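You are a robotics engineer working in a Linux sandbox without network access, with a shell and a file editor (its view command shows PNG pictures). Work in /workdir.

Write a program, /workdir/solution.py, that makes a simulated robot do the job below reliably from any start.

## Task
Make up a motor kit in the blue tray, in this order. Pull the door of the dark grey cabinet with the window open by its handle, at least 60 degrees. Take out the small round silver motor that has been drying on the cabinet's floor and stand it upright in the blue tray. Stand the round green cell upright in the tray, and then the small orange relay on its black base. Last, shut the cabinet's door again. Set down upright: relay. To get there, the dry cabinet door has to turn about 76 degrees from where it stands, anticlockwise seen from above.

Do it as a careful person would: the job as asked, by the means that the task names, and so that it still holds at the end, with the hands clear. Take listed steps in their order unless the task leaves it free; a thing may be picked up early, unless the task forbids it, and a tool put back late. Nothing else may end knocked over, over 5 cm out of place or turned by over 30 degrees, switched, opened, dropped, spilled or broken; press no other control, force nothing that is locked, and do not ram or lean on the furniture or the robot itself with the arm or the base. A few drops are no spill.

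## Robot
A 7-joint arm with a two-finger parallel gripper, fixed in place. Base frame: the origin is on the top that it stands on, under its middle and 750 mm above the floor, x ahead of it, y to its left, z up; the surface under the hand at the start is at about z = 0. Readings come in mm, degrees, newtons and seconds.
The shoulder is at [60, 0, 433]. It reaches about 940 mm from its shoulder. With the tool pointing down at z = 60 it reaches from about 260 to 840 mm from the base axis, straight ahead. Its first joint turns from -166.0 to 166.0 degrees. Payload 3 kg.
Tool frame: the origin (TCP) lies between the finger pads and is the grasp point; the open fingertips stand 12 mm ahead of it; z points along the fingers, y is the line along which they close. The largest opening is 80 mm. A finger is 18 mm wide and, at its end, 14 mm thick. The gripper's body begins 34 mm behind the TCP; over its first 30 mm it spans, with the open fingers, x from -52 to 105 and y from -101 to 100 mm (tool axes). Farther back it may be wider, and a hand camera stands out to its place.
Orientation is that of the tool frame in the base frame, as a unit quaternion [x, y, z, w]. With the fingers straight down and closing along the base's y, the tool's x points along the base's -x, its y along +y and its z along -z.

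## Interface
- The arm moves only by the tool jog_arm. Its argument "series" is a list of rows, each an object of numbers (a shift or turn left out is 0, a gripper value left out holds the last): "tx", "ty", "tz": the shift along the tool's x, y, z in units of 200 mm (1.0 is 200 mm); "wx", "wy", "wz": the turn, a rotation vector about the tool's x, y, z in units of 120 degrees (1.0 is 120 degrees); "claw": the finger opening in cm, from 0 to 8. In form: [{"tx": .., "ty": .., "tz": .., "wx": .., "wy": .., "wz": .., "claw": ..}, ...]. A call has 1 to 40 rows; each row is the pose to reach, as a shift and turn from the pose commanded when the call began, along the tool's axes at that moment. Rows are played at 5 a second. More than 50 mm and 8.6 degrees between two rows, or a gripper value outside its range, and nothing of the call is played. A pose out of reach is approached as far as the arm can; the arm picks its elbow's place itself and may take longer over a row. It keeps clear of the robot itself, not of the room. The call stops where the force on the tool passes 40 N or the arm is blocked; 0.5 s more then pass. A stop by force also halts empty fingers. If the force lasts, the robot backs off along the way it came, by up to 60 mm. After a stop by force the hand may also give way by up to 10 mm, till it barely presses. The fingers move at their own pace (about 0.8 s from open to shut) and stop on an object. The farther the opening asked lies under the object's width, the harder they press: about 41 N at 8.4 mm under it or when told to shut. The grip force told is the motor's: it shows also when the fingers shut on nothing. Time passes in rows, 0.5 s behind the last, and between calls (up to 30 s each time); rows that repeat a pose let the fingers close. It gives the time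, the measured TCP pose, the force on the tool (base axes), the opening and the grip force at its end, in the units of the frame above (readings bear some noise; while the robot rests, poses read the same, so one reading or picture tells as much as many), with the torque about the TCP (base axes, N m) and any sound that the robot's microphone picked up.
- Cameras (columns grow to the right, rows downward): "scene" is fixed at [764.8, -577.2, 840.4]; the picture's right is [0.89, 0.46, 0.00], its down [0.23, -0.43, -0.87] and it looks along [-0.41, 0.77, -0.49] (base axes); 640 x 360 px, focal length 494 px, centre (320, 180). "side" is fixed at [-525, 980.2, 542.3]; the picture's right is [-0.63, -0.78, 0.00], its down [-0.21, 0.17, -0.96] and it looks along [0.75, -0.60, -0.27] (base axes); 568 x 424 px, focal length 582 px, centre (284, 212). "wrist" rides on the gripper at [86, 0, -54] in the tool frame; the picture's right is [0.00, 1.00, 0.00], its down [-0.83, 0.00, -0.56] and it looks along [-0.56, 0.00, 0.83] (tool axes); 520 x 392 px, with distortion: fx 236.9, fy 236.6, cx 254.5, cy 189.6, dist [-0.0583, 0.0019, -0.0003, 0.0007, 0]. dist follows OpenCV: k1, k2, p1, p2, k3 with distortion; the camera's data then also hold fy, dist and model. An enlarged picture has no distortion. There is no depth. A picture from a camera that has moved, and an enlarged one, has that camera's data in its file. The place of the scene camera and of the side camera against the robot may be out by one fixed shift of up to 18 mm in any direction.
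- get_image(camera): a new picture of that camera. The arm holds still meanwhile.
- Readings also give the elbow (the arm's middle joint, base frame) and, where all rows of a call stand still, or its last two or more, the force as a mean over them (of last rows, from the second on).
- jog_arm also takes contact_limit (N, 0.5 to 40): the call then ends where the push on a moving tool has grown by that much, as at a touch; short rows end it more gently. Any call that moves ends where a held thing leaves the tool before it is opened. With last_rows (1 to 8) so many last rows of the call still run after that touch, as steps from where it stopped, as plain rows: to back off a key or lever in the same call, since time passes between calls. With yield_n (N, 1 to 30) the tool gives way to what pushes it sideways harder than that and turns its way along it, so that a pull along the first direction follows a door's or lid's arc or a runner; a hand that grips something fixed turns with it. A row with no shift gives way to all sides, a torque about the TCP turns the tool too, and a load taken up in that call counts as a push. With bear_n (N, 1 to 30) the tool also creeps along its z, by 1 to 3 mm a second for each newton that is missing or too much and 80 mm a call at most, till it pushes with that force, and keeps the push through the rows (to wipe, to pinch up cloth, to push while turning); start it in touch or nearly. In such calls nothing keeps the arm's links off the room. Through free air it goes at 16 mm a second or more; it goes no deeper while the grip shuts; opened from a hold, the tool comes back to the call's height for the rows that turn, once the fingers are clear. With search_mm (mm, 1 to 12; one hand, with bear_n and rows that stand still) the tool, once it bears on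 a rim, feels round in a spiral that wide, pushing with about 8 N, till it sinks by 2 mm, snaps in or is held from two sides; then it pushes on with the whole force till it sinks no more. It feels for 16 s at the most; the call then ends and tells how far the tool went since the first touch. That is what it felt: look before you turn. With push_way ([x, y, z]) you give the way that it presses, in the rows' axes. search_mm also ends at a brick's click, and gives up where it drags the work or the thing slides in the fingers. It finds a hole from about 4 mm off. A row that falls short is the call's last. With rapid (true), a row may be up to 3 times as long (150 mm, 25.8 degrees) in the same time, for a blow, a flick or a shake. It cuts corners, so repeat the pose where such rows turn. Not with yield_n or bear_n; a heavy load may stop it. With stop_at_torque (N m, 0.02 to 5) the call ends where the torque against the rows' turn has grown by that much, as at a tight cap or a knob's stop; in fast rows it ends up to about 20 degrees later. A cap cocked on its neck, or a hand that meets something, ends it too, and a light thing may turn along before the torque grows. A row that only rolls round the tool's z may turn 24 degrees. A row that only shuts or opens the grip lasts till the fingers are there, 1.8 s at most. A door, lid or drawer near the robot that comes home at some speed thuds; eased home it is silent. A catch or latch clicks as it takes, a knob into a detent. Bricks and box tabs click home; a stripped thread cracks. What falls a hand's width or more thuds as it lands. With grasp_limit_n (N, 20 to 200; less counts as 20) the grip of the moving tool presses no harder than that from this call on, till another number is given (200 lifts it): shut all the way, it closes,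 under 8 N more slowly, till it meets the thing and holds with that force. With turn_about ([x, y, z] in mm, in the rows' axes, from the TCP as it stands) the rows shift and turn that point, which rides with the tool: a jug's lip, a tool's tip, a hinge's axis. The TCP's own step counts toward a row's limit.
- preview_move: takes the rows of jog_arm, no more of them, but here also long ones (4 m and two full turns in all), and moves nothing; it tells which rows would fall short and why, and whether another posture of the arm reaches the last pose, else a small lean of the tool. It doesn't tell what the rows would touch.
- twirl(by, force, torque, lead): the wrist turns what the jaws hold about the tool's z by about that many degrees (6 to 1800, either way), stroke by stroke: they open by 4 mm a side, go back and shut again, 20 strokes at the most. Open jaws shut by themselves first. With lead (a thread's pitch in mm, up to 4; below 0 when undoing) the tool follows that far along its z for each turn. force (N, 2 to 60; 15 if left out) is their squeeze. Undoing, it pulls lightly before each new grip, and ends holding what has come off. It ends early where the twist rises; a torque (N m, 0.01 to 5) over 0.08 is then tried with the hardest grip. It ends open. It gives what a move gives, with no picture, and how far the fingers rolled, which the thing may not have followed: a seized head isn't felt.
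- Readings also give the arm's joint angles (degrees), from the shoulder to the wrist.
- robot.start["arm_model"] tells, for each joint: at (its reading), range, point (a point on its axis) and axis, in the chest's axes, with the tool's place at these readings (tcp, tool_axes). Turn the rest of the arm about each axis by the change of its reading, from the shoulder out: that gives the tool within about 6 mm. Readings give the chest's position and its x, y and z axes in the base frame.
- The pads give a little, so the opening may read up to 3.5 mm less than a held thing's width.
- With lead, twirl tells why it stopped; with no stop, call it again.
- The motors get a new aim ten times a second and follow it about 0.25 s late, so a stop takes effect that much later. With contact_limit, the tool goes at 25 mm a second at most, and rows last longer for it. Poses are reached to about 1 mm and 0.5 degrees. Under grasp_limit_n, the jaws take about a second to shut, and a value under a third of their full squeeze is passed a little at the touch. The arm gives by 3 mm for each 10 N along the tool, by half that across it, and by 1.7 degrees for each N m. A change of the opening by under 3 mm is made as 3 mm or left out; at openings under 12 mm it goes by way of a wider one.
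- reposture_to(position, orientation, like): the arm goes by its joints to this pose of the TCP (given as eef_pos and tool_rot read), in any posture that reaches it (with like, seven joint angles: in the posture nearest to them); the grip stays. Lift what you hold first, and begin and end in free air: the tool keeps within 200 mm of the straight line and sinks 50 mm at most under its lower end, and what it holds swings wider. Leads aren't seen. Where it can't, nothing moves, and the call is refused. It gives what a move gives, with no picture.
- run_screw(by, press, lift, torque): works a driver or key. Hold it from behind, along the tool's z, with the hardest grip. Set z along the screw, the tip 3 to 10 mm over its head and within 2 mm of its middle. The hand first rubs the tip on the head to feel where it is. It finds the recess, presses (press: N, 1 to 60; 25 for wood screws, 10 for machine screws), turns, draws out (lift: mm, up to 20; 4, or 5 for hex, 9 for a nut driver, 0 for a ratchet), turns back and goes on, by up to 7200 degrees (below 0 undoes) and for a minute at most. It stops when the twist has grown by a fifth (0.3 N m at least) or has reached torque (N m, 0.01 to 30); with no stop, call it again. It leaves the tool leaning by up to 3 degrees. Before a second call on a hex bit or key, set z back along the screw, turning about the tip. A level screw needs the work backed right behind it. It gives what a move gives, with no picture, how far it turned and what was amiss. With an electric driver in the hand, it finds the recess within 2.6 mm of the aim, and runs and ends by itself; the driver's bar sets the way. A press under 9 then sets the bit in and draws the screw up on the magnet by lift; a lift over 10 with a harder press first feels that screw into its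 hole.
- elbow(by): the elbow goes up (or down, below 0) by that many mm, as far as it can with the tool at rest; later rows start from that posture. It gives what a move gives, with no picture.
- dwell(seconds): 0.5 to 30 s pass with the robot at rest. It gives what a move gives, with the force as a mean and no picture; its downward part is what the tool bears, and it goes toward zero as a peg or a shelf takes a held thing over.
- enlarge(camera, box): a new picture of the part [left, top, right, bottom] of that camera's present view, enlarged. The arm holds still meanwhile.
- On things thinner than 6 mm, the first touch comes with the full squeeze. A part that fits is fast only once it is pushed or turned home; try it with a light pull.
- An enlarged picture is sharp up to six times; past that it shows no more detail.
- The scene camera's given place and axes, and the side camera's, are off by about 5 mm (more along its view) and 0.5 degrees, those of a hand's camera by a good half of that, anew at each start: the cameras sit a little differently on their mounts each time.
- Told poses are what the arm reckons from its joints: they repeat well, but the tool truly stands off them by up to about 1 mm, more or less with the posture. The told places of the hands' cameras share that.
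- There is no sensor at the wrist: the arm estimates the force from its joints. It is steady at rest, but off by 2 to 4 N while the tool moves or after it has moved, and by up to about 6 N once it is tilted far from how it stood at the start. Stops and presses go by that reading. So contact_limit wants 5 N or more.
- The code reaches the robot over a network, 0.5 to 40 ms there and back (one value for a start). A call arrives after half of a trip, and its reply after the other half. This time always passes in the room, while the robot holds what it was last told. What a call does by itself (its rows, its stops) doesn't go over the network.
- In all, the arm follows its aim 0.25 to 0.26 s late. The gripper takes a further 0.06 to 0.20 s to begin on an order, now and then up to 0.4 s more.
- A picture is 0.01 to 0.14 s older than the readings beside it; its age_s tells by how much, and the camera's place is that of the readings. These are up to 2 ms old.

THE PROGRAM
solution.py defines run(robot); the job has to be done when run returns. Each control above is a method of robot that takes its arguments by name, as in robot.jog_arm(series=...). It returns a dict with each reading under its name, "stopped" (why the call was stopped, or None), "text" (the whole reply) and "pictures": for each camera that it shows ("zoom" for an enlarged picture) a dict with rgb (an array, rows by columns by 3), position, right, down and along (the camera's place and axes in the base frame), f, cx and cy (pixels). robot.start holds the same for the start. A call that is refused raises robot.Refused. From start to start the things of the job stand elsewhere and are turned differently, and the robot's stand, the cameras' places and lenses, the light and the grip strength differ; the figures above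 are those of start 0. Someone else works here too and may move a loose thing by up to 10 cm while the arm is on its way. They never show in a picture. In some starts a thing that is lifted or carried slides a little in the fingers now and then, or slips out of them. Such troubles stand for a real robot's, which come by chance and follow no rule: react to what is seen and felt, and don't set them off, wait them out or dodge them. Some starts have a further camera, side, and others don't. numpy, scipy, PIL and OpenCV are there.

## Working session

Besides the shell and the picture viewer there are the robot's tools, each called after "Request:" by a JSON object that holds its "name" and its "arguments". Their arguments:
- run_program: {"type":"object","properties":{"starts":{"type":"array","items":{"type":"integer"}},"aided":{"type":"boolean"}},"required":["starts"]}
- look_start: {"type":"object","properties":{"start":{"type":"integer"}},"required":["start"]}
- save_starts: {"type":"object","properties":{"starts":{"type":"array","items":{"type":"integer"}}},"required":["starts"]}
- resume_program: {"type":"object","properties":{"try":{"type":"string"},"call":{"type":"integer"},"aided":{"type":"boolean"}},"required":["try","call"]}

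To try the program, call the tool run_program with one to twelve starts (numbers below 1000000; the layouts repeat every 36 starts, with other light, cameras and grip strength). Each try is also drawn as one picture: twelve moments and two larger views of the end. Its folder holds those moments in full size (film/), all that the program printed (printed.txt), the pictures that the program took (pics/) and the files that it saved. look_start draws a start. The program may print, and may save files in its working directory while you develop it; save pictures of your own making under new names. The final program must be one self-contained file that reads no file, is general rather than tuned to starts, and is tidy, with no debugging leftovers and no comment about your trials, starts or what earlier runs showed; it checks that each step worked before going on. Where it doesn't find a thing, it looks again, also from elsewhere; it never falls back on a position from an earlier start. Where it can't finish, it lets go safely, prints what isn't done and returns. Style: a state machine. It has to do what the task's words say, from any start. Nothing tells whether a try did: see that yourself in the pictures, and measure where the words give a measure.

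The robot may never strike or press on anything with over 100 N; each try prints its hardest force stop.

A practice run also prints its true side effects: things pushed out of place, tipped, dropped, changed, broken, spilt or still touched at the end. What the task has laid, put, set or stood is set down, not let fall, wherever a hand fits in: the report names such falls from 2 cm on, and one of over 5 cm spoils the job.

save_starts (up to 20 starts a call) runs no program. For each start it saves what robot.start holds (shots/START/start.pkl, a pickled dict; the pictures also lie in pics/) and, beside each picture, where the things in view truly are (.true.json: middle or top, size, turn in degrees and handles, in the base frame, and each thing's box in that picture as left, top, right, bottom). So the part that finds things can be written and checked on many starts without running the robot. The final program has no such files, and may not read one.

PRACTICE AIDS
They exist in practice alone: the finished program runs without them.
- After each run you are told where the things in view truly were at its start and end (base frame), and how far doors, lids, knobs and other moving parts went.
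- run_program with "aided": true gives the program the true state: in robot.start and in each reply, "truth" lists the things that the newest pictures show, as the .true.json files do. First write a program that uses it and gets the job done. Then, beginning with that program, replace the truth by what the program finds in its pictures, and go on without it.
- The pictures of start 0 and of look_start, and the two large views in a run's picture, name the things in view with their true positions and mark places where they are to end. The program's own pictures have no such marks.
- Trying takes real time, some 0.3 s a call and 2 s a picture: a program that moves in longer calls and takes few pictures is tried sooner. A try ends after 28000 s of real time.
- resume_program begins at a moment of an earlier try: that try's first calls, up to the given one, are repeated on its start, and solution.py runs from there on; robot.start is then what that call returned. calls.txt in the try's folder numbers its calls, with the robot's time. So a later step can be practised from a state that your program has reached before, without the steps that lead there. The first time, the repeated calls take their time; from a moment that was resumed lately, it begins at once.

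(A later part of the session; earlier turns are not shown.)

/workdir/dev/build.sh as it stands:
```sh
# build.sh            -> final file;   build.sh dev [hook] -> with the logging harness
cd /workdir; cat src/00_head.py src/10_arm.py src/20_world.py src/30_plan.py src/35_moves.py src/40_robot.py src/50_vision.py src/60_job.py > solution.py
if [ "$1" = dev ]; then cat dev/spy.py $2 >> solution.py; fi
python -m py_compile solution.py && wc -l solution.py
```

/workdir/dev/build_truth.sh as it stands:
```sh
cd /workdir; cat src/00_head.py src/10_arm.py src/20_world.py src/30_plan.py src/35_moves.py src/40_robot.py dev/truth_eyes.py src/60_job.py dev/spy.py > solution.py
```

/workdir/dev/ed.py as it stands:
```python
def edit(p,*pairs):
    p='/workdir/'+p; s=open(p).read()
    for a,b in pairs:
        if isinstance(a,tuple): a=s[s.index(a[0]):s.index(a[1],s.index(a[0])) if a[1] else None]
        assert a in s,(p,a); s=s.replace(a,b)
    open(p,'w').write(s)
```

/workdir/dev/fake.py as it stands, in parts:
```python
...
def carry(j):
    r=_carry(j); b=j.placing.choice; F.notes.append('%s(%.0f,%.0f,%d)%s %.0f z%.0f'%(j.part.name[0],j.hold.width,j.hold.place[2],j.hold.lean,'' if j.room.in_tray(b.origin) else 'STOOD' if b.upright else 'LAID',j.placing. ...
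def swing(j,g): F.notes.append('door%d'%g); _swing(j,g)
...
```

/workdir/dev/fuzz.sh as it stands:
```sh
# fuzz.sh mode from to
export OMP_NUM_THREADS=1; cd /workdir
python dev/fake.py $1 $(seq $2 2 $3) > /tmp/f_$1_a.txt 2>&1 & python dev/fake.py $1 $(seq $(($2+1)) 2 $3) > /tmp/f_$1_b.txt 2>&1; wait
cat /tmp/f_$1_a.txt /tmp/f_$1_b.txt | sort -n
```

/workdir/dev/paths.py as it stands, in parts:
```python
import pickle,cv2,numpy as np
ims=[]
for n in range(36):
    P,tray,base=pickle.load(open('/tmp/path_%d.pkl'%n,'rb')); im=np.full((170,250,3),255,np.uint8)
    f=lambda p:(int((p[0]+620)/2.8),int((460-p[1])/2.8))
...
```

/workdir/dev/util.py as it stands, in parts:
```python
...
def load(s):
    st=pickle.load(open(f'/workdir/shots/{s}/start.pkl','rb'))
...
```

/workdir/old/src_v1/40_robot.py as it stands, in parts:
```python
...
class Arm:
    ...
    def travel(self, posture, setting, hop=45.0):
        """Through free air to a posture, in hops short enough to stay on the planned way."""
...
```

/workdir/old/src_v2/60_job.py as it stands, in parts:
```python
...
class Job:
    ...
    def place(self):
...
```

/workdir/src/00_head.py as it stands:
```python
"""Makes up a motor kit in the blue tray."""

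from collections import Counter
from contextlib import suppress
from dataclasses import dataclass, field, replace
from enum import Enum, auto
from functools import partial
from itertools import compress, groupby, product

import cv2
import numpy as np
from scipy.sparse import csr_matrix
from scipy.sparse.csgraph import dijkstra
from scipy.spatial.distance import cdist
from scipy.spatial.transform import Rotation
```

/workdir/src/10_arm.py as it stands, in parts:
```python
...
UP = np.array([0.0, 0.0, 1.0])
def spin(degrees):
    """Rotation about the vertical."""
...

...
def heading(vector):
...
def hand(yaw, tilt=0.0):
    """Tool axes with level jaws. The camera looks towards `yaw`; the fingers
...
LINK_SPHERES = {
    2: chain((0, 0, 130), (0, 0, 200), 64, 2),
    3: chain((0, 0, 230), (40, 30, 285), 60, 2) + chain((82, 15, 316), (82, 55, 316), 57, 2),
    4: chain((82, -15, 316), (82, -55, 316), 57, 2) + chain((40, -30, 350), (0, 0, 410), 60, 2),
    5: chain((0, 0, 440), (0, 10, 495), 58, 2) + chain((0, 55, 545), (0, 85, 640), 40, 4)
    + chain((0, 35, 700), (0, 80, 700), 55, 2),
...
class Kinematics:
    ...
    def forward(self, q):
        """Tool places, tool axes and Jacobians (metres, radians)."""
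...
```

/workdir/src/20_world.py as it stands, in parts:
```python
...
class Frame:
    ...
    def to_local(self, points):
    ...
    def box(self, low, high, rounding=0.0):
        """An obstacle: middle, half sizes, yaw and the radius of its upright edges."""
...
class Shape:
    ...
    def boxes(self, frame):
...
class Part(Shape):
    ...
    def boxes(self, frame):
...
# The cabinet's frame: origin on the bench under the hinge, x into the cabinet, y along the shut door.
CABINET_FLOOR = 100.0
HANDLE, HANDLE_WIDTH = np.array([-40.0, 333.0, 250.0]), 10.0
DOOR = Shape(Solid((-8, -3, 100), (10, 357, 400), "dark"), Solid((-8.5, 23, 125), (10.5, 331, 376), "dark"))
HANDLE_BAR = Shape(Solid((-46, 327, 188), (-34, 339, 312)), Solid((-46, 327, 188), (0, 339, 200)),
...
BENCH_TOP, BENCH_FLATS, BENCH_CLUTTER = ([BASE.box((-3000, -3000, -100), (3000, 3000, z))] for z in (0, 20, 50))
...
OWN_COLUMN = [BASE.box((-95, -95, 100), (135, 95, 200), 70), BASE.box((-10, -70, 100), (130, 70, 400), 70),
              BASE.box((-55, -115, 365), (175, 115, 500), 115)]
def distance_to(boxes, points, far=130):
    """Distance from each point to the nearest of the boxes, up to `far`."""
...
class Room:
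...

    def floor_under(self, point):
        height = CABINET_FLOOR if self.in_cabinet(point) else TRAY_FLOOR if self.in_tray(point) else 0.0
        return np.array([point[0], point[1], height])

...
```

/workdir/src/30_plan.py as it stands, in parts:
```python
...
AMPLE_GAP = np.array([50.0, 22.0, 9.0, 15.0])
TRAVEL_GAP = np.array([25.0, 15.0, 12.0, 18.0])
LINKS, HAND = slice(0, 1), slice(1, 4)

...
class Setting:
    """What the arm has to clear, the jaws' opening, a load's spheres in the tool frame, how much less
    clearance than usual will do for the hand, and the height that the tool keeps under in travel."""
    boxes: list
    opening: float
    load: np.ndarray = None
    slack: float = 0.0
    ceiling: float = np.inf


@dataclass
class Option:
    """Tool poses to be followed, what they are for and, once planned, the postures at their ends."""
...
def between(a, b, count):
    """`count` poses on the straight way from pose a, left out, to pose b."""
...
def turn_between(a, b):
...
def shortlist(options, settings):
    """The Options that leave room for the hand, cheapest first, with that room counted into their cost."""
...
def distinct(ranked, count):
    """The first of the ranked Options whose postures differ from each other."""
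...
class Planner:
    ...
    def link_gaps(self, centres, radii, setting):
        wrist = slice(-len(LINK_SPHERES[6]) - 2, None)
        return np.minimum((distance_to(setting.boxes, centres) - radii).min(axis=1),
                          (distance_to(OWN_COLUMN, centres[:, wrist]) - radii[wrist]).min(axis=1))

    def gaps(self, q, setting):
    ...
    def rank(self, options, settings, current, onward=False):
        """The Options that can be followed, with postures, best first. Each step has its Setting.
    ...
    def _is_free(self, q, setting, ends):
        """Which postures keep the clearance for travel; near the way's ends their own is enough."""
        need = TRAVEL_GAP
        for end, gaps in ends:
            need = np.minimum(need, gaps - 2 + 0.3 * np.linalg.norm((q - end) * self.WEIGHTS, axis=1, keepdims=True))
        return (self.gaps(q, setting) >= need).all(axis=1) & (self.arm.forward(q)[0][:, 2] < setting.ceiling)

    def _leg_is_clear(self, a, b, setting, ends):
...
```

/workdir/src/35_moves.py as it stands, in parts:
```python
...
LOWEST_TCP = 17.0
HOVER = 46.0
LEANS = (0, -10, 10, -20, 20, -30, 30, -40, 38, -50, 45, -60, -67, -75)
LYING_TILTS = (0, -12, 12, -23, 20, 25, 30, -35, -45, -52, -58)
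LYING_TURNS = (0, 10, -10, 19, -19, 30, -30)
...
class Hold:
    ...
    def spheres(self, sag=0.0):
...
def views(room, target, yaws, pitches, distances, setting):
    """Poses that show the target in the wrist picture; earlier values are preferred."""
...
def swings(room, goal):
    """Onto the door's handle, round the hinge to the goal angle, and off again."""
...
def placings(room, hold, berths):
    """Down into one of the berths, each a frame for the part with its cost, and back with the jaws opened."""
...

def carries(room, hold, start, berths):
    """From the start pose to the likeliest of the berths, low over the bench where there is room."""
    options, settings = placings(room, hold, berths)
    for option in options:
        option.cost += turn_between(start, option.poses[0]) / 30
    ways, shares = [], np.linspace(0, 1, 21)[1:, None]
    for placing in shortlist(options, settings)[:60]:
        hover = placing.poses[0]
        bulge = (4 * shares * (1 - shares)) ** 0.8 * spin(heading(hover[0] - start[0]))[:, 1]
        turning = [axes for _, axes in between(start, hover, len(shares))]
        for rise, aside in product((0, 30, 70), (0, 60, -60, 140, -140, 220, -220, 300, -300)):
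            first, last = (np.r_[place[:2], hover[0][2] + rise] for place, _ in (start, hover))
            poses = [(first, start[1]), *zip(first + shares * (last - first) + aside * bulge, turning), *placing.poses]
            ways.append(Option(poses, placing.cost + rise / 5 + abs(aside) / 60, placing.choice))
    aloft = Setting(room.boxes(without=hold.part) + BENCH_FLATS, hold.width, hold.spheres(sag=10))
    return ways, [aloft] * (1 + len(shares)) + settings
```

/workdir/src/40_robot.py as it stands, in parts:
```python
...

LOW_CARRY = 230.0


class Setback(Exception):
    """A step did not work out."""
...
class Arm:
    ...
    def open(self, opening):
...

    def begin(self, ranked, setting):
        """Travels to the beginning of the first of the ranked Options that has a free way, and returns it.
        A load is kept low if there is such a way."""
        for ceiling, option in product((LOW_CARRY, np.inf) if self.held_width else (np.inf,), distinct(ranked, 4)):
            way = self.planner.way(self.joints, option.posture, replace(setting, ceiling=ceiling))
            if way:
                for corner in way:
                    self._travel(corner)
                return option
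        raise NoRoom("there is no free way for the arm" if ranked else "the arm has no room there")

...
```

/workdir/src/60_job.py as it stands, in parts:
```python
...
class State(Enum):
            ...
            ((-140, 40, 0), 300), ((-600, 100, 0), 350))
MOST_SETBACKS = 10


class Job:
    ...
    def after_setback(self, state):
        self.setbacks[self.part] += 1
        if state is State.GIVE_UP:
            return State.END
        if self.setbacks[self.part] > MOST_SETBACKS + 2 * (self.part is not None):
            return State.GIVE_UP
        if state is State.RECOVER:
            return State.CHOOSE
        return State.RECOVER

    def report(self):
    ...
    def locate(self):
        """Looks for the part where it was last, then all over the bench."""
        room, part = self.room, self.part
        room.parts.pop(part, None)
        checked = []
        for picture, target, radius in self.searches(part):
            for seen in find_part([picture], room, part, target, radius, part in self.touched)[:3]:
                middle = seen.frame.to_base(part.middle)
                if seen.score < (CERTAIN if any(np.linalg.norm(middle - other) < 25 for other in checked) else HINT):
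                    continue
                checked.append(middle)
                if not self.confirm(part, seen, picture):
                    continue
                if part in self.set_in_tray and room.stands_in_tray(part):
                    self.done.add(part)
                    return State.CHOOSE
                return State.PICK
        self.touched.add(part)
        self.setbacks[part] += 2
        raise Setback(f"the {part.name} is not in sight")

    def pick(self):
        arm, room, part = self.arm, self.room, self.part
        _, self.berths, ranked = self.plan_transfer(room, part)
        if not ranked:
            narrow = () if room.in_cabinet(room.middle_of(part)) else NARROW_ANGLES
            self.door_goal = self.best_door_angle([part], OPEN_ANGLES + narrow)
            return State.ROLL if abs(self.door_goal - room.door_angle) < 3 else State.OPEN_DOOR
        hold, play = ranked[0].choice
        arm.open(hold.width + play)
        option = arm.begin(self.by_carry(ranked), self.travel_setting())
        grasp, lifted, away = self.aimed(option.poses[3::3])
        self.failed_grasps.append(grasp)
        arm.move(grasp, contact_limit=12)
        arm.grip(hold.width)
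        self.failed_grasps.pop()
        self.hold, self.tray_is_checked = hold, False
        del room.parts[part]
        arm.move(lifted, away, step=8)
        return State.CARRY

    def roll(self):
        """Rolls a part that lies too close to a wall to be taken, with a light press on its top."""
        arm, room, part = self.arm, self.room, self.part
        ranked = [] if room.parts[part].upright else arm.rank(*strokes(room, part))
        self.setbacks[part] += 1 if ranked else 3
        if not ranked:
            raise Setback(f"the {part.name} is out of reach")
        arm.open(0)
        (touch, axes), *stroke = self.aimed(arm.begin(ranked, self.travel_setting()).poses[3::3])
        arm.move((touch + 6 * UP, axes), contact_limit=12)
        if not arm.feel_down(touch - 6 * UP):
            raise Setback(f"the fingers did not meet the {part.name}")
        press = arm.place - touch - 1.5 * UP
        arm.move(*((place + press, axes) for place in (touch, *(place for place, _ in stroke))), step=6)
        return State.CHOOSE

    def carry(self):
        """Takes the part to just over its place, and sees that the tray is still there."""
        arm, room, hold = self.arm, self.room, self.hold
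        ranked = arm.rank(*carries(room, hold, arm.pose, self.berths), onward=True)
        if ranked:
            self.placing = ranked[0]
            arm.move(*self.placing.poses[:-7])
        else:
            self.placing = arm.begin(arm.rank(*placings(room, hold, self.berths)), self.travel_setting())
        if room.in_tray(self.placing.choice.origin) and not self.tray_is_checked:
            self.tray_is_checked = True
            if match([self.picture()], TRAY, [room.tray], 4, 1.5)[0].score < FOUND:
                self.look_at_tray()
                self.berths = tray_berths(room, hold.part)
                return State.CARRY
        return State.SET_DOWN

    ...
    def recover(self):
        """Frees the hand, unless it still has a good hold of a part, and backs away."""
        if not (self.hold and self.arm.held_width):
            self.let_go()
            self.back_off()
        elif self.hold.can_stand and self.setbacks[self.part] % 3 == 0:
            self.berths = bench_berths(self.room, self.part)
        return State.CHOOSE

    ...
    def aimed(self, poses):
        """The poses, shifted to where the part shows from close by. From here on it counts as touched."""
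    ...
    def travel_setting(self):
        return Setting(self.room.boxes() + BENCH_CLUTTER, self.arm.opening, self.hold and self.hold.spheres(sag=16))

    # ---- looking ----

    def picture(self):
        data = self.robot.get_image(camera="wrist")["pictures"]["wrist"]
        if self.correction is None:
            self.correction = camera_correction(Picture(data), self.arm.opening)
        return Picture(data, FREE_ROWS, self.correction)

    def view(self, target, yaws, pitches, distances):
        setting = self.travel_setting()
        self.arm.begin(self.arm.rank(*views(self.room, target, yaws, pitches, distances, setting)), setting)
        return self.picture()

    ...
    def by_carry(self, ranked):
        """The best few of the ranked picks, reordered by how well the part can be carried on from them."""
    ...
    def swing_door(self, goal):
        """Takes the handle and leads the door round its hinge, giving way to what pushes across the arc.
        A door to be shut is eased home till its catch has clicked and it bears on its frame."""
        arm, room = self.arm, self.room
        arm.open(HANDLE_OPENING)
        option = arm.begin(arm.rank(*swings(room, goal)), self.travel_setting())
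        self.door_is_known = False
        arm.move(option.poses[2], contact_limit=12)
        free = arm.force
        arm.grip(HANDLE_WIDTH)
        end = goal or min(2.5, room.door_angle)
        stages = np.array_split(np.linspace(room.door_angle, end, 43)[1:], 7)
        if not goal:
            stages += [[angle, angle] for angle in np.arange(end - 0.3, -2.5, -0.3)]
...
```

View /workdir/dev/a.png

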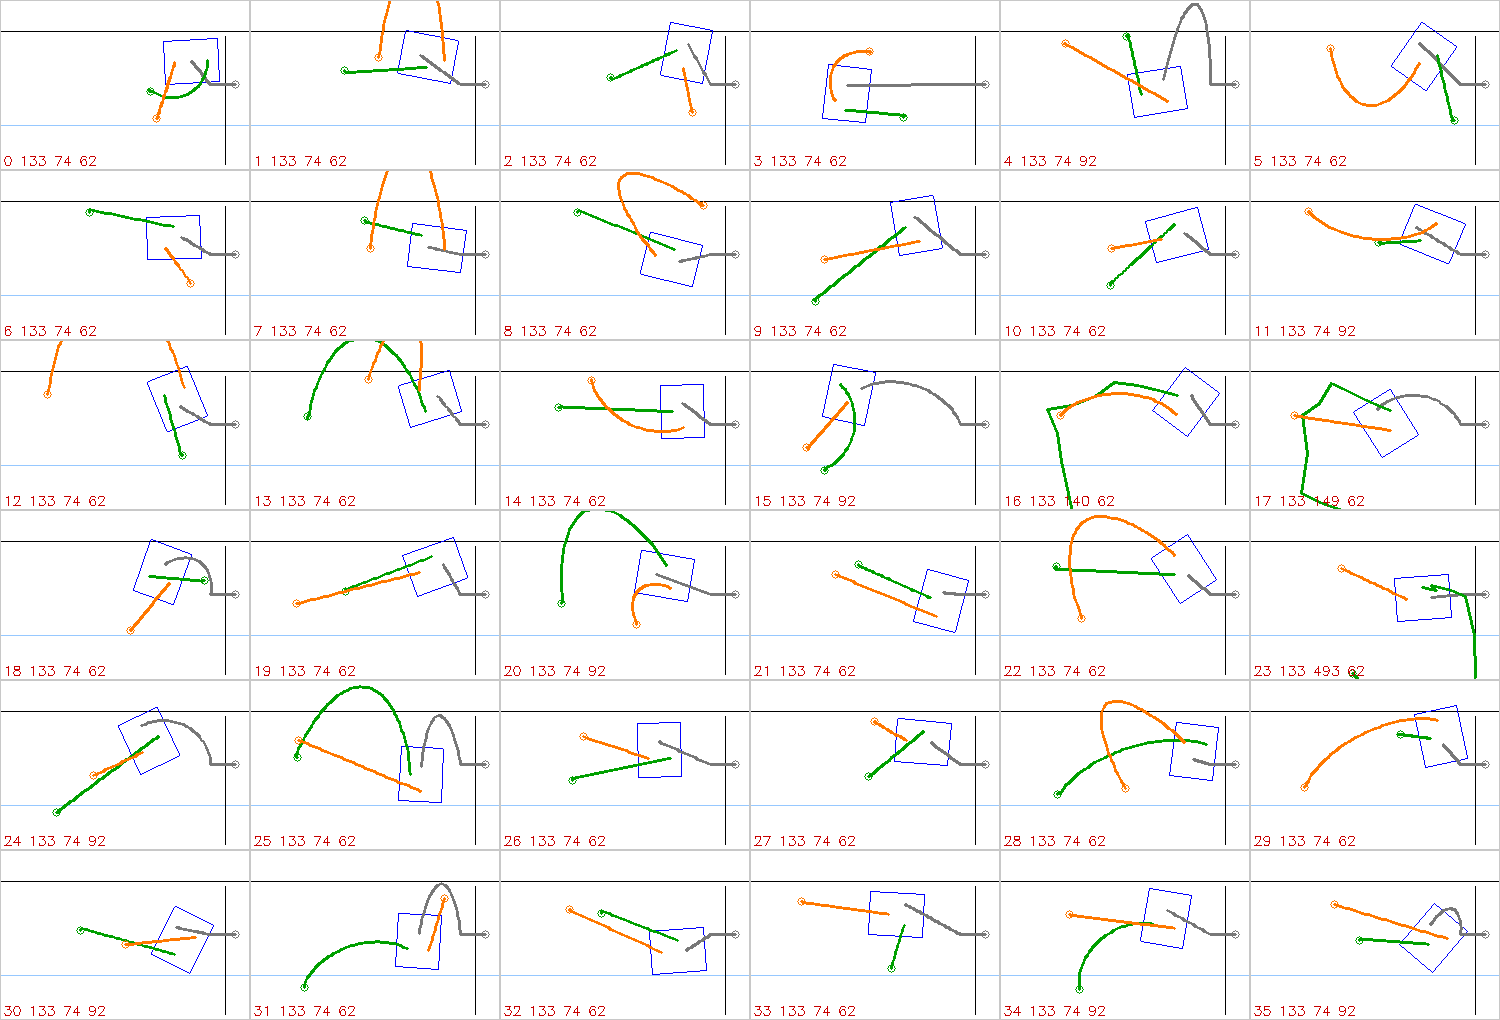

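```bash
cd /workdir; python - <<'E'
exec(open('dev/ed.py').read())
edit('src/20_world.py',
("CABINET_FLOOR = 100.0\n","CABINET_FLOOR = 100.0\nBENCH_EDGE = 372.0\n"),
("""    def floor_under(self, point):""","""    def to_edge(self, points):
        \"\"\"How far points are within the bench's front edge.\"\"\"
        return BENCH_EDGE - self.cabinet.to_local(points)[..., 1]

    def beyond_edge(self, margin):
        \"\"\"A box round all that is nearer to the bench's front edge than the margin, or past it.\"\"\"
        return self.cabinet.box((-3000, BENCH_EDGE - margin, -100), (3000, 3000, 3000))

    def floor_under(self, point):"""))
edit('src/30_plan.py',
("""    \"\"\"What the arm has to clear, the jaws' opening, a load's spheres in the tool frame, how much less
    clearance than usual will do for the hand, and the height that the tool keeps under in travel.\"\"\"""",
"""    \"\"\"What the arm has to clear, the jaws' opening, a load's spheres in the tool frame and how much less
    clearance than usual will do for the hand. In travel the tool keeps under the ceiling and out of the fences.\"\"\""""),
("    ceiling: float = np.inf\n","    ceiling: float = np.inf\n    fences: tuple = ()\n"),
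("""        wrist = slice(-len(LINK_SPHERES[6]) - 2, None)
        return np.minimum((distance_to(setting.boxes, centres) - radii).min(axis=1),
                          (distance_to(OWN_COLUMN, centres[:, wrist]) - radii[wrist]).min(axis=1))
""","""        forearm = slice(-len(LINK_SPHERES[5] + LINK_SPHERES[6]), None)
        own = distance_to(OWN_COLUMN, centres[:, forearm], far=160) - radii[forearm] - OWN_GUARD
        return np.minimum((distance_to(setting.boxes, centres) - radii).min(axis=1), own.min(axis=1))
"""),
("LINKS, HAND = slice","# The robot stops when its forearm comes near its own column, so that needs more.\nOWN_GUARD = 22.0\nLINKS, HAND = slice"),
("""        return (self.gaps(q, setting) >= need).all(axis=1) & (self.arm.forward(q)[0][:, 2] < setting.ceiling)
""","""        place = self.arm.forward(q)[0]
        inside = distance_to(setting.fences, place) > 0 if setting.fences else True
        return (self.gaps(q, setting) >= need).all(axis=1) & (place[:, 2] < setting.ceiling) & inside
"""))
edit('src/35_moves.py',
("""    \"\"\"From the start pose to the likeliest of the berths, low over the bench where there is room.\"\"\"""",
 """    \"\"\"From the start pose to the likeliest of the berths: low, and well within the bench's edge.\"\"\""""),
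("""            poses = [(first, start[1]), *zip(first + shares * (last - first) + aside * bulge, turning), *placing.poses]
            ways.append(Option(poses, placing.cost + rise / 5 + abs(aside) / 60, placing.choice))
""","""            places = np.vstack([first, first + shares * (last - first) + aside * bulge])
            margins, strides = room.to_edge(places), np.linalg.norm(np.diff(places, axis=0), axis=1)
            if margins.min() > min(EDGE_MARGIN, margins[0], margins[-1]) - 3:
                exposure = strides @ (0.02 + 0.3 * np.clip(1 - margins[1:] / (3 * EDGE_MARGIN), 0, None) ** 2)
                poses = [*zip(places, [start[1], *turning]), *placing.poses]
                ways.append(Option(poses, placing.cost + rise / 5 + exposure, placing.choice))
"""),
("HOVER = 46.0\n","HOVER = 46.0\nEDGE_MARGIN = 45.0\n"))
edit('src/40_robot.py',
("LOW_CARRY = 230.0\n\n\n",""),
("""    def begin(self, ranked, setting):
        \"\"\"Travels to the beginning of the first of the ranked Options that has a free way, and returns it.
        A load is kept low if there is such a way.\"\"\"
        for ceiling, option in product((LOW_CARRY, np.inf) if self.held_width else (np.inf,), distinct(ranked, 4)):
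            way = self.planner.way(self.joints, option.posture, replace(setting, ceiling=ceiling))
""","""    def begin(self, ranked, *settings):
        \"\"\"Travels to the beginning of the first of the ranked Options that has a free way, and returns it.
        Later Settings are only used if the earlier ones leave no way.\"\"\"
        for setting, option in product(settings, distinct(ranked, 4)):
            way = self.planner.way(self.joints, option.posture, setting)
"""))
edit('src/60_job.py',
("MOST_SETBACKS = 10\n","LOW_CARRY = 230.0\nMOST_SETBACKS = 10\n"),
("option = arm.begin(self.by_carry(ranked), self.travel_setting())","option = self.begin(self.by_carry(ranked))"),
("self.aimed(arm.begin(ranked, self.travel_setting()).poses[3::3])","self.aimed(self.begin(ranked).poses[3::3])"),
("self.placing = arm.begin(arm.rank(*placings(room, hold, self.berths)), self.travel_setting())","self.placing = self.begin(arm.rank(*placings(room, hold, self.berths)))"),
("option = arm.begin(arm.rank(*swings(room, goal)), self.travel_setting())","option = self.begin(arm.rank(*swings(room, goal)))"),
("""        setting = self.travel_setting()
        self.arm.begin(self.arm.rank(*views(self.room, target, yaws, pitches, distances, setting)), setting)
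""","""        self.begin(self.arm.rank(*views(self.room, target, yaws, pitches, distances, self.travel_setting())))
"""),
("""self.hold and self.hold.spheres(sag=16))
""","""self.hold and self.hold.spheres(sag=16))

    def begin(self, ranked):
        \"\"\"Travels to the first of the ranked Options that it can. A load stays over the bench, and low, if it can.\"\"\"
        free = self.travel_setting()
        if not self.hold or not ranked:
            return self.arm.begin(ranked, free)
        margins = self.room.to_edge([self.arm.place, ranked[0].poses[0][0]])
        fenced = replace(free, fences=[self.room.beyond_edge(min(EDGE_MARGIN, *margins) - 8)])
        return self.arm.begin(ranked, replace(fenced, ceiling=LOW_CARRY), fenced, free)
"""),
("""        if state is State.GIVE_UP:
            return State.END
        if self.setbacks[self.part] > MOST_SETBACKS + 2 * (self.part is not None):
            return State.GIVE_UP
        if state is State.RECOVER:
            return State.CHOOSE
        return State.RECOVER
""","""        if state is State.GIVE_UP:
            return State.END
        if self.setbacks[None] > MOST_SETBACKS:
            return State.GIVE_UP
        return State.CHOOSE if state is State.RECOVER else State.RECOVER
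"""),
("        if not (self.hold and self.arm.held_width):","        if not (self.hold and self.arm.held_width) or self.setbacks[self.part] > MOST_SETBACKS:"),
("        self.setbacks[part] += 2\n","        self.setbacks[part] += 3\n"))
E
timeout 578 sh dev/fuzz.sh plain 0 35 > /tmp/fz1.txt; grep -c " ok" /tmp/fz1.txt; python dev/paths.py; cut -c1-150 /tmp/fz1.txt
```

```text
36
0 ok 30s 102 hops 0/0 | door76 | m(27,24,29) 27 z46 | c(26,31,19) 21 z46 | r(16,20,10) 20 z46 | door0 
1 ok 20s 104 hops 0/0 | door76 | m(27,24,29) 26 z46 | c(26,31,19) 20 z46 | r(16,20,0) 23 z76 | door0 
2 ok 22s 105 hops 0/0 | door76 | m(27,24,29) 29 z76 | c(26,31,19) 34 z46 | r(16,20,0) 30 z76 | door0 
3 ok 30s 101 hops 0/0 | door76 | m(27,24,29) 36 z46 | c(26,42,19) 27 z46 | r(16,20,10) 30 z76 | door0 
4 ok 28s 108 hops 0/0 | door76 | m(27,29,29) 20 z76 | c(26,31,19) 27 z46 | r(26,20,0) 35 z76 | door0 
5 ok 27s 104 hops 0/0 | door84 | m(27,24,29) 27 z76 | c(26,31,19) 26 z46 | r(16,20,0) 34 z76 | door0 
6 ok 20s 102 hops 0/0 | door76 | m(27,24,29) 22 z76 | c(26,31,19) 27 z46 | r(16,20,0) 20 z76 | door0 
7 ok 27s 100 hops 0/0 | door76 | m(27,24,29) 25 z76 | c(26,42,19) 22 z46 | r(16,20,0) 16 z76 | door0 
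8 ok 24s 109 hops 0/0 | door76 | m(27,24,29) 25 z76 | c(26,31,19) 28 z46 | r(16,20,19) 41 z76 | door0 
9 ok 29s 102 hops 0/0 | door76 | m(27,24,29) 21 z46 | c(26,31,19) 24 z46 | r(16,20,0) 33 z76 | door0 
10 ok 28s 105 hops 0/0 | door76 | m(27,24,29) 23 z76 | c(26,31,19) 22 z46 | r(16,20,0) 17 z46 | door0 
11 ok 23s 104 hops 0/0 | door76 | m(27,24,29) 26 z46 | c(26,31,19) 17 z46 | r(16,20,0) 35 z46 | door0 
12 ok 25s 106 hops 0/0 | door76 | m(27,24,29) 19 z46 | c(26,31,19) 19 z46 | r(16,20,0) 41 z76 | door0 
13 ok 25s 102 hops 0/0 | door76 | m(27,24,29) 22 z46 | c(26,31,19) 21 z46 | r(16,20,0) 30 z46 | door0 
14 ok 20s 103 hops 0/0 | door76 | m(27,24,29) 20 z46 | c(26,31,19) 25 z46 | r(16,20,0) 35 z76 | door0 
15 ok 53s 116 hops 0/0 | door88 | m(27,24,29) 28 z76 | c(26,31,19) 27 z76 | r(16,20,10) 40 z46 | door0 
16 ok 46s 116 hops 11/152 | door68 | m(27,24,29) 22 z76 | c(26,36,19) 9 z-1 | r(16,20,0) 23 z46 | door0 
17 ok 27s 121 hops 14/139 | door76 | m(27,24,29) 23 z46 | c(26,31,19) 7 z-1 | r(16,20,0) 18 z46 | door0 
18 ok 25s 96 hops 0/0 | door84 | m(27,24,29) 26 z76 | c(26,31,19) 20 z76 | r(16,20,0) 25 z76 | door0 
19 ok 17s 104 hops 0/0 | door76 | m(27,24,29) 22 z46 | c(26,31,19) 25 z46 | r(16,20,0) 24 z46 | door0 
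20 ok 22s 98 hops 0/0 | door76 | m(27,24,29) 23 z46 | c(26,31,19) 23 z46 | r(16,20,10) 19 z76 | door0 
21 ok 18s 103 hops 0/0 | door76 | m(27,24,29) 23 z46 | c(26,31,19) 26 z46 | r(16,20,0) 30 z76 | door0 
22 ok 22s 106 hops 0/0 | door76 | m(27,24,29) 19 z46 | c(26,31,19) 27 z46 | r(16,20,10) 30 z46 | door0 
23 ok 50s 122 hops 15/468 | door68 | m(27,24,29) 21 z76 | c(26,31,29) 10 z-1 | r(16,20,0) 20 z46 | door0 
24 ok 40s 121 hops 0/0 | door88 | m(27,29,29) 20 z76 | c(26,36,59) 29 z46 | r(16,20,0) 20 z46 | door0 
25 ok 24s 108 hops 0/0 | door76 | m(27,24,29) 21 z46 | c(26,31,19) 25 z46 | r(16,20,0) 26 z46 | door0 
26 ok 22s 103 hops 0/0 | door76 | m(27,24,29) 20 z46 | c(26,31,19) 20 z46 | r(16,20,0) 24 z76 | door0 
27 ok 24s 104 hops 0/0 | door76 | m(27,24,29) 30 z76 | c(26,31,19) 19 z46 | r(16,20,10) 22 z46 | door0 
28 ok 35s 100 hops 0/0 | door84 | m(27,24,29) 21 z46 | c(26,36,29) 32 z76 | r(16,20,0) 19 z46 | door0 
29 ok 27s 101 hops 0/0 | door76 | m(27,24,29) 19 z46 | c(26,31,19) 20 z46 | r(26,20,0) 43 z46 | door0 
30 ok 24s 99 hops 0/0 | door76 | m(27,24,29) 18 z46 | c(26,31,19) 21 z46 | r(16,20,0) 18 z76 | door0 
31 ok 46s 106 hops 0/0 | door76 | m(27,24,29) 25 z76 | c(26,31,19) 43 z46 | r(16,20,0) 19 z46 | door0 
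32 ok 20s 100 hops 0/0 | door76 | m(27,24,29) 20 z46 | c(26,31,19) 19 z46 | r(16,20,0) 26 z46 | door0 
33 ok 25s 102 hops 0/0 | door76 | m(27,24,29) 25 z76 | c(26,31,40) 20 z46 | r(16,20,10) 22 z46 | door0 
34 ok 26s 108 hops 0/0 | door76 | m(27,24,29) 20 z46 | c(26,31,50) 27 z46 | r(16,20,10) 22 z76 | door0 
35 ok 18s 103 hops 0/0 | door76 | m(27,24,29) 22 z76 | c(26,31,19) 21 z46 | r(16,20,0) 23 z46 | door0 
```

```bash
cd /workdir; python - <<'E'
exec(open('dev/ed.py').read())
s=open('src/35_moves.py').read()
i=s.index('def carries(')
s=s[:i]+'''def cleared(places, turns, setting):
    """The places, each raised as far as the load needs to pass amply over what stands there."""
    lifts = np.arange(0, 41, 10)
    centres = places[:, None] + setting.load[:, :3] @ turns.swapaxes(1, 2)
    gaps = distance_to(setting.boxes, centres + lifts[:, None, None, None] * UP) - setting.load[:, 3]
    return places + maximum_filter1d(lifts[(gaps.min(axis=2) > AMPLE_GAP[3] - 3).argmax(axis=0)], 3)[:, None] * UP


def carries(room, hold, start, berths):
    """From the start pose to the likeliest of the berths: low, and well within the bench's edge."""
    options, settings = placings(room, hold, berths)
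    for option in options:
        option.cost += turn_between(start, option.poses[0]) / 30
    aloft = Setting(room.boxes(without=hold.part) + BENCH_FLATS, hold.width, hold.spheres(sag=10))
    ways, shares = [], np.linspace(0, 1, 21)[:, None]
    for placing in shortlist(options, settings)[:60]:
        hover = placing.poses[0]
        first = np.r_[start[0][:2], hover[0][2]]
        bulge = (4 * shares * (1 - shares)) ** 0.8 * spin(heading(hover[0] - first))[:, 1]
        turns = np.array([axes for _, axes in [start, *between(start, hover, len(shares) - 1)]])
        for aside in (0, 60, -60, 140, -140, 220, -220, 300, -300):
            places = first + shares * (hover[0] - first) + aside * bulge
            margins, strides = room.to_edge(places), np.linalg.norm(np.diff(places, axis=0), axis=1)
            if margins.min() > min(EDGE_MARGIN, margins[0], margins[-1]) - 3:
                exposure = strides @ (0.02 + 0.3 * np.clip(1 - margins[1:] / (3 * EDGE_MARGIN), 0, None) ** 2)
                for route in (cleared(places, turns, aloft), places + 30 * UP, places + 70 * UP):
                    cost = placing.cost + exposure + (route - places)[:, 2].mean() / 4
                    ways.append(Option([*zip(route, turns), *placing.poses], cost, placing.choice))
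    return ways, [aloft] * len(shares) + settings


'''
open('src/35_moves.py','w').write(s)
edit('src/00_head.py',("from scipy.sparse import csr","from scipy.ndimage import maximum_filter1d\nfrom scipy.sparse import csr"))
edit('dev/fake.py',("j.placing.poses[0][0][2]-j.placing.poses[-4][0][2] if","np.mean([p[0][2] for p in j.placing.poses[:21]])-j.placing.poses[-4][0][2] if"))
E
timeout 578 sh dev/fuzz.sh plain 0 35 > /tmp/fz1.txt; grep -c " ok" /tmp/fz1.txt; python dev/paths.py; cut -c1-150 /tmp/fz1.txt | grep -v "hops 0/0 | door76 | m(27,24,29) [12][0-9] z[45][0-9] | c(26,31,19) [12][0-9] z[45][0-9] | r(16,20,[01]*) [12][0-9] z[45][0-9] "
```

```text
36
1 ok 20s 104 hops 0/0 | door76 | m(27,24,29) 22 z49 | c(26,31,19) 19 z53 | r(16,20,0) 21 z61 | door0 
3 ok 27s 103 hops 0/0 | door76 | m(27,24,29) 37 z48 | c(26,42,19) 25 z49 | r(16,20,10) 30 z65 | door0 
4 ok 29s 108 hops 0/0 | door76 | m(27,29,29) 18 z49 | c(26,31,19) 24 z49 | r(26,20,0) 27 z54 | door0 
5 ok 31s 105 hops 0/0 | door84 | m(27,24,29) 24 z49 | c(26,31,19) 22 z49 | r(16,20,0) 28 z53 | door0 
6 ok 22s 102 hops 0/0 | door76 | m(27,24,29) 19 z51 | c(26,31,19) 23 z48 | r(16,20,0) 17 z61 | door0 
7 ok 25s 100 hops 0/0 | door76 | m(27,24,29) 21 z48 | c(26,42,19) 20 z50 | r(16,20,0) 12 z52 | door0 
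8 ok 22s 108 hops 0/0 | door76 | m(27,24,29) 22 z51 | c(26,31,19) 24 z48 | r(16,20,19) 43 z76 | door0 
11 ok 17s 104 hops 0/0 | door76 | m(27,24,29) 22 z50 | c(26,31,19) 15 z51 | r(16,20,0) 32 z48 | door0 
12 ok 23s 106 hops 0/0 | door76 | m(27,24,29) 16 z51 | c(26,31,19) 17 z56 | r(16,20,0) 35 z56 | door0 
15 ok 45s 116 hops 0/0 | door88 | m(27,24,29) 28 z48 | c(26,31,19) 25 z56 | r(16,20,10) 37 z52 | door0 
16 ok 48s 114 hops 10/153 | door68 | m(27,24,29) 16 z51 | c(26,36,19) 9 z-1 | r(16,20,0) 19 z49 | door0 
17 ok 29s 122 hops 14/139 | door76 | m(27,24,29) 19 z49 | c(26,31,19) 7 z-1 | r(16,20,0) 12 z49 | door0 
18 ok 26s 95 hops 0/0 | door84 | m(27,24,29) 24 z56 | c(26,31,19) 18 z61 | r(16,20,0) 21 z51 | door0 
23 ok 47s 122 hops 15/468 | door68 | m(27,24,29) 18 z51 | c(26,31,29) 10 z-1 | r(16,20,0) 16 z49 | door0 
24 ok 40s 109 hops 0/0 | door88 | m(27,29,29) 20 z50 | c(26,31,40) 28 z55 | r(16,20,0) 13 z49 | door0 
27 ok 21s 101 hops 0/0 | door76 | m(27,24,29) 32 z76 | c(26,31,19) 17 z50 | r(16,20,10) 23 z54 | door0 
28 ok 27s 101 hops 0/0 | door84 | m(27,24,29) 17 z48 | c(26,36,29) 27 z53 | r(16,20,0) 14 z49 | door0 
29 ok 19s 101 hops 0/0 | door76 | m(27,24,29) 15 z51 | c(26,31,19) 18 z50 | r(26,20,0) 38 z49 | door0 
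31 ok 41s 106 hops 0/0 | door76 | m(27,24,29) 21 z50 | c(26,31,19) 42 z51 | r(16,20,0) 15 z53 | door0 
33 ok 23s 104 hops 0/0 | door76 | m(27,24,29) 22 z49 | c(26,31,40) 16 z49 | r(16,20,10) 17 z49 | door0 
34 ok 24s 109 hops 0/0 | door76 | m(27,24,29) 16 z49 | c(26,31,50) 25 z48 | r(16,20,10) 18 z57 | door0 
```

View /workdir/dev/a.png

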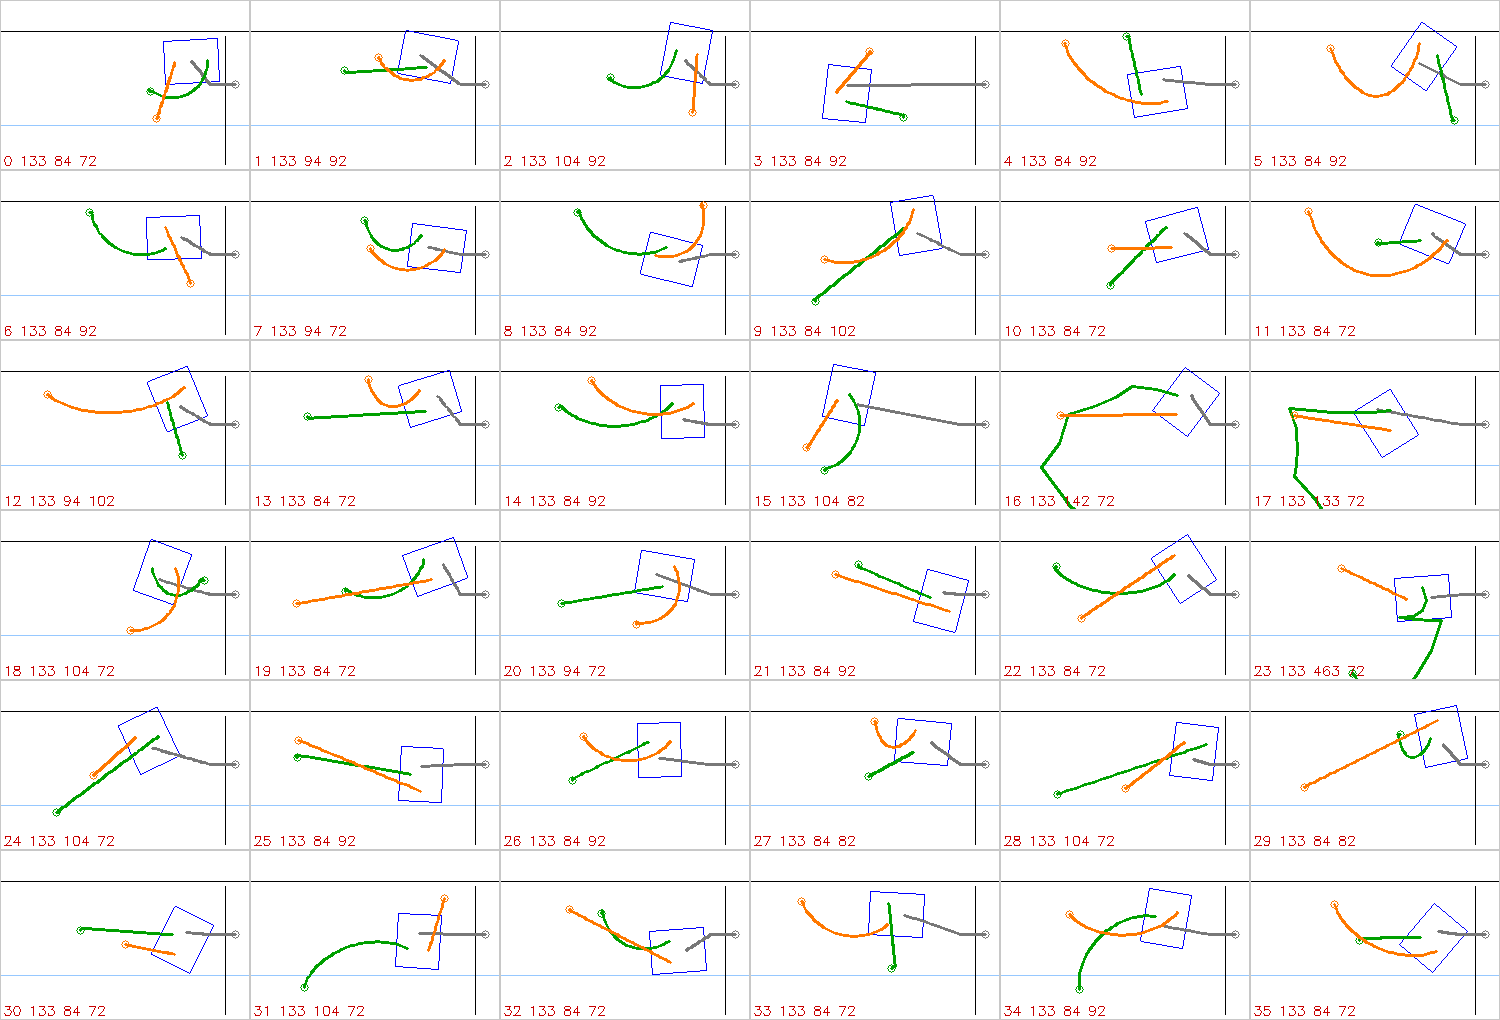

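```bash
cd /workdir; sh dev/build.sh dev; cat dev/lie.sh; (nohup sh -c 'sh dev/fuzz.sh lie 0 35 > /tmp/fz_lie.txt 2>&1; sh dev/fuzz.sh move 36 71 > /tmp/fz_move.txt 2>&1; sh dev/fuzz.sh lie 36 71 > /tmp/fz_lie2.txt 2>&1' >/dev/null 2>&1 &)
```

```text
1899 solution.py
export OMP_NUM_THREADS=1; cd /workdir
python dev/lie.py $(seq $1 2 $2) > /tmp/l_a.txt 2>&1 & python dev/lie.py $(seq $(($1+1)) 2 $2) > /tmp/l_b.txt 2>&1; wait
cat /tmp/l_a.txt /tmp/l_b.txt | sort -n > /tmp/l.txt
echo "ok $(grep -c ' ok ' /tmp/l.txt) laid $(grep -c LAID /tmp/l.txt) stood $(grep -c STOOD /tmp/l.txt) roll $(grep -c ROLL /tmp/l.txt) door $(grep -c door /tmp/l.txt)"
grep 'FAIL\|{\|LAID.*LAID\|STOOD.*STOOD' /tmp/l.txt | cut -c1-260
```

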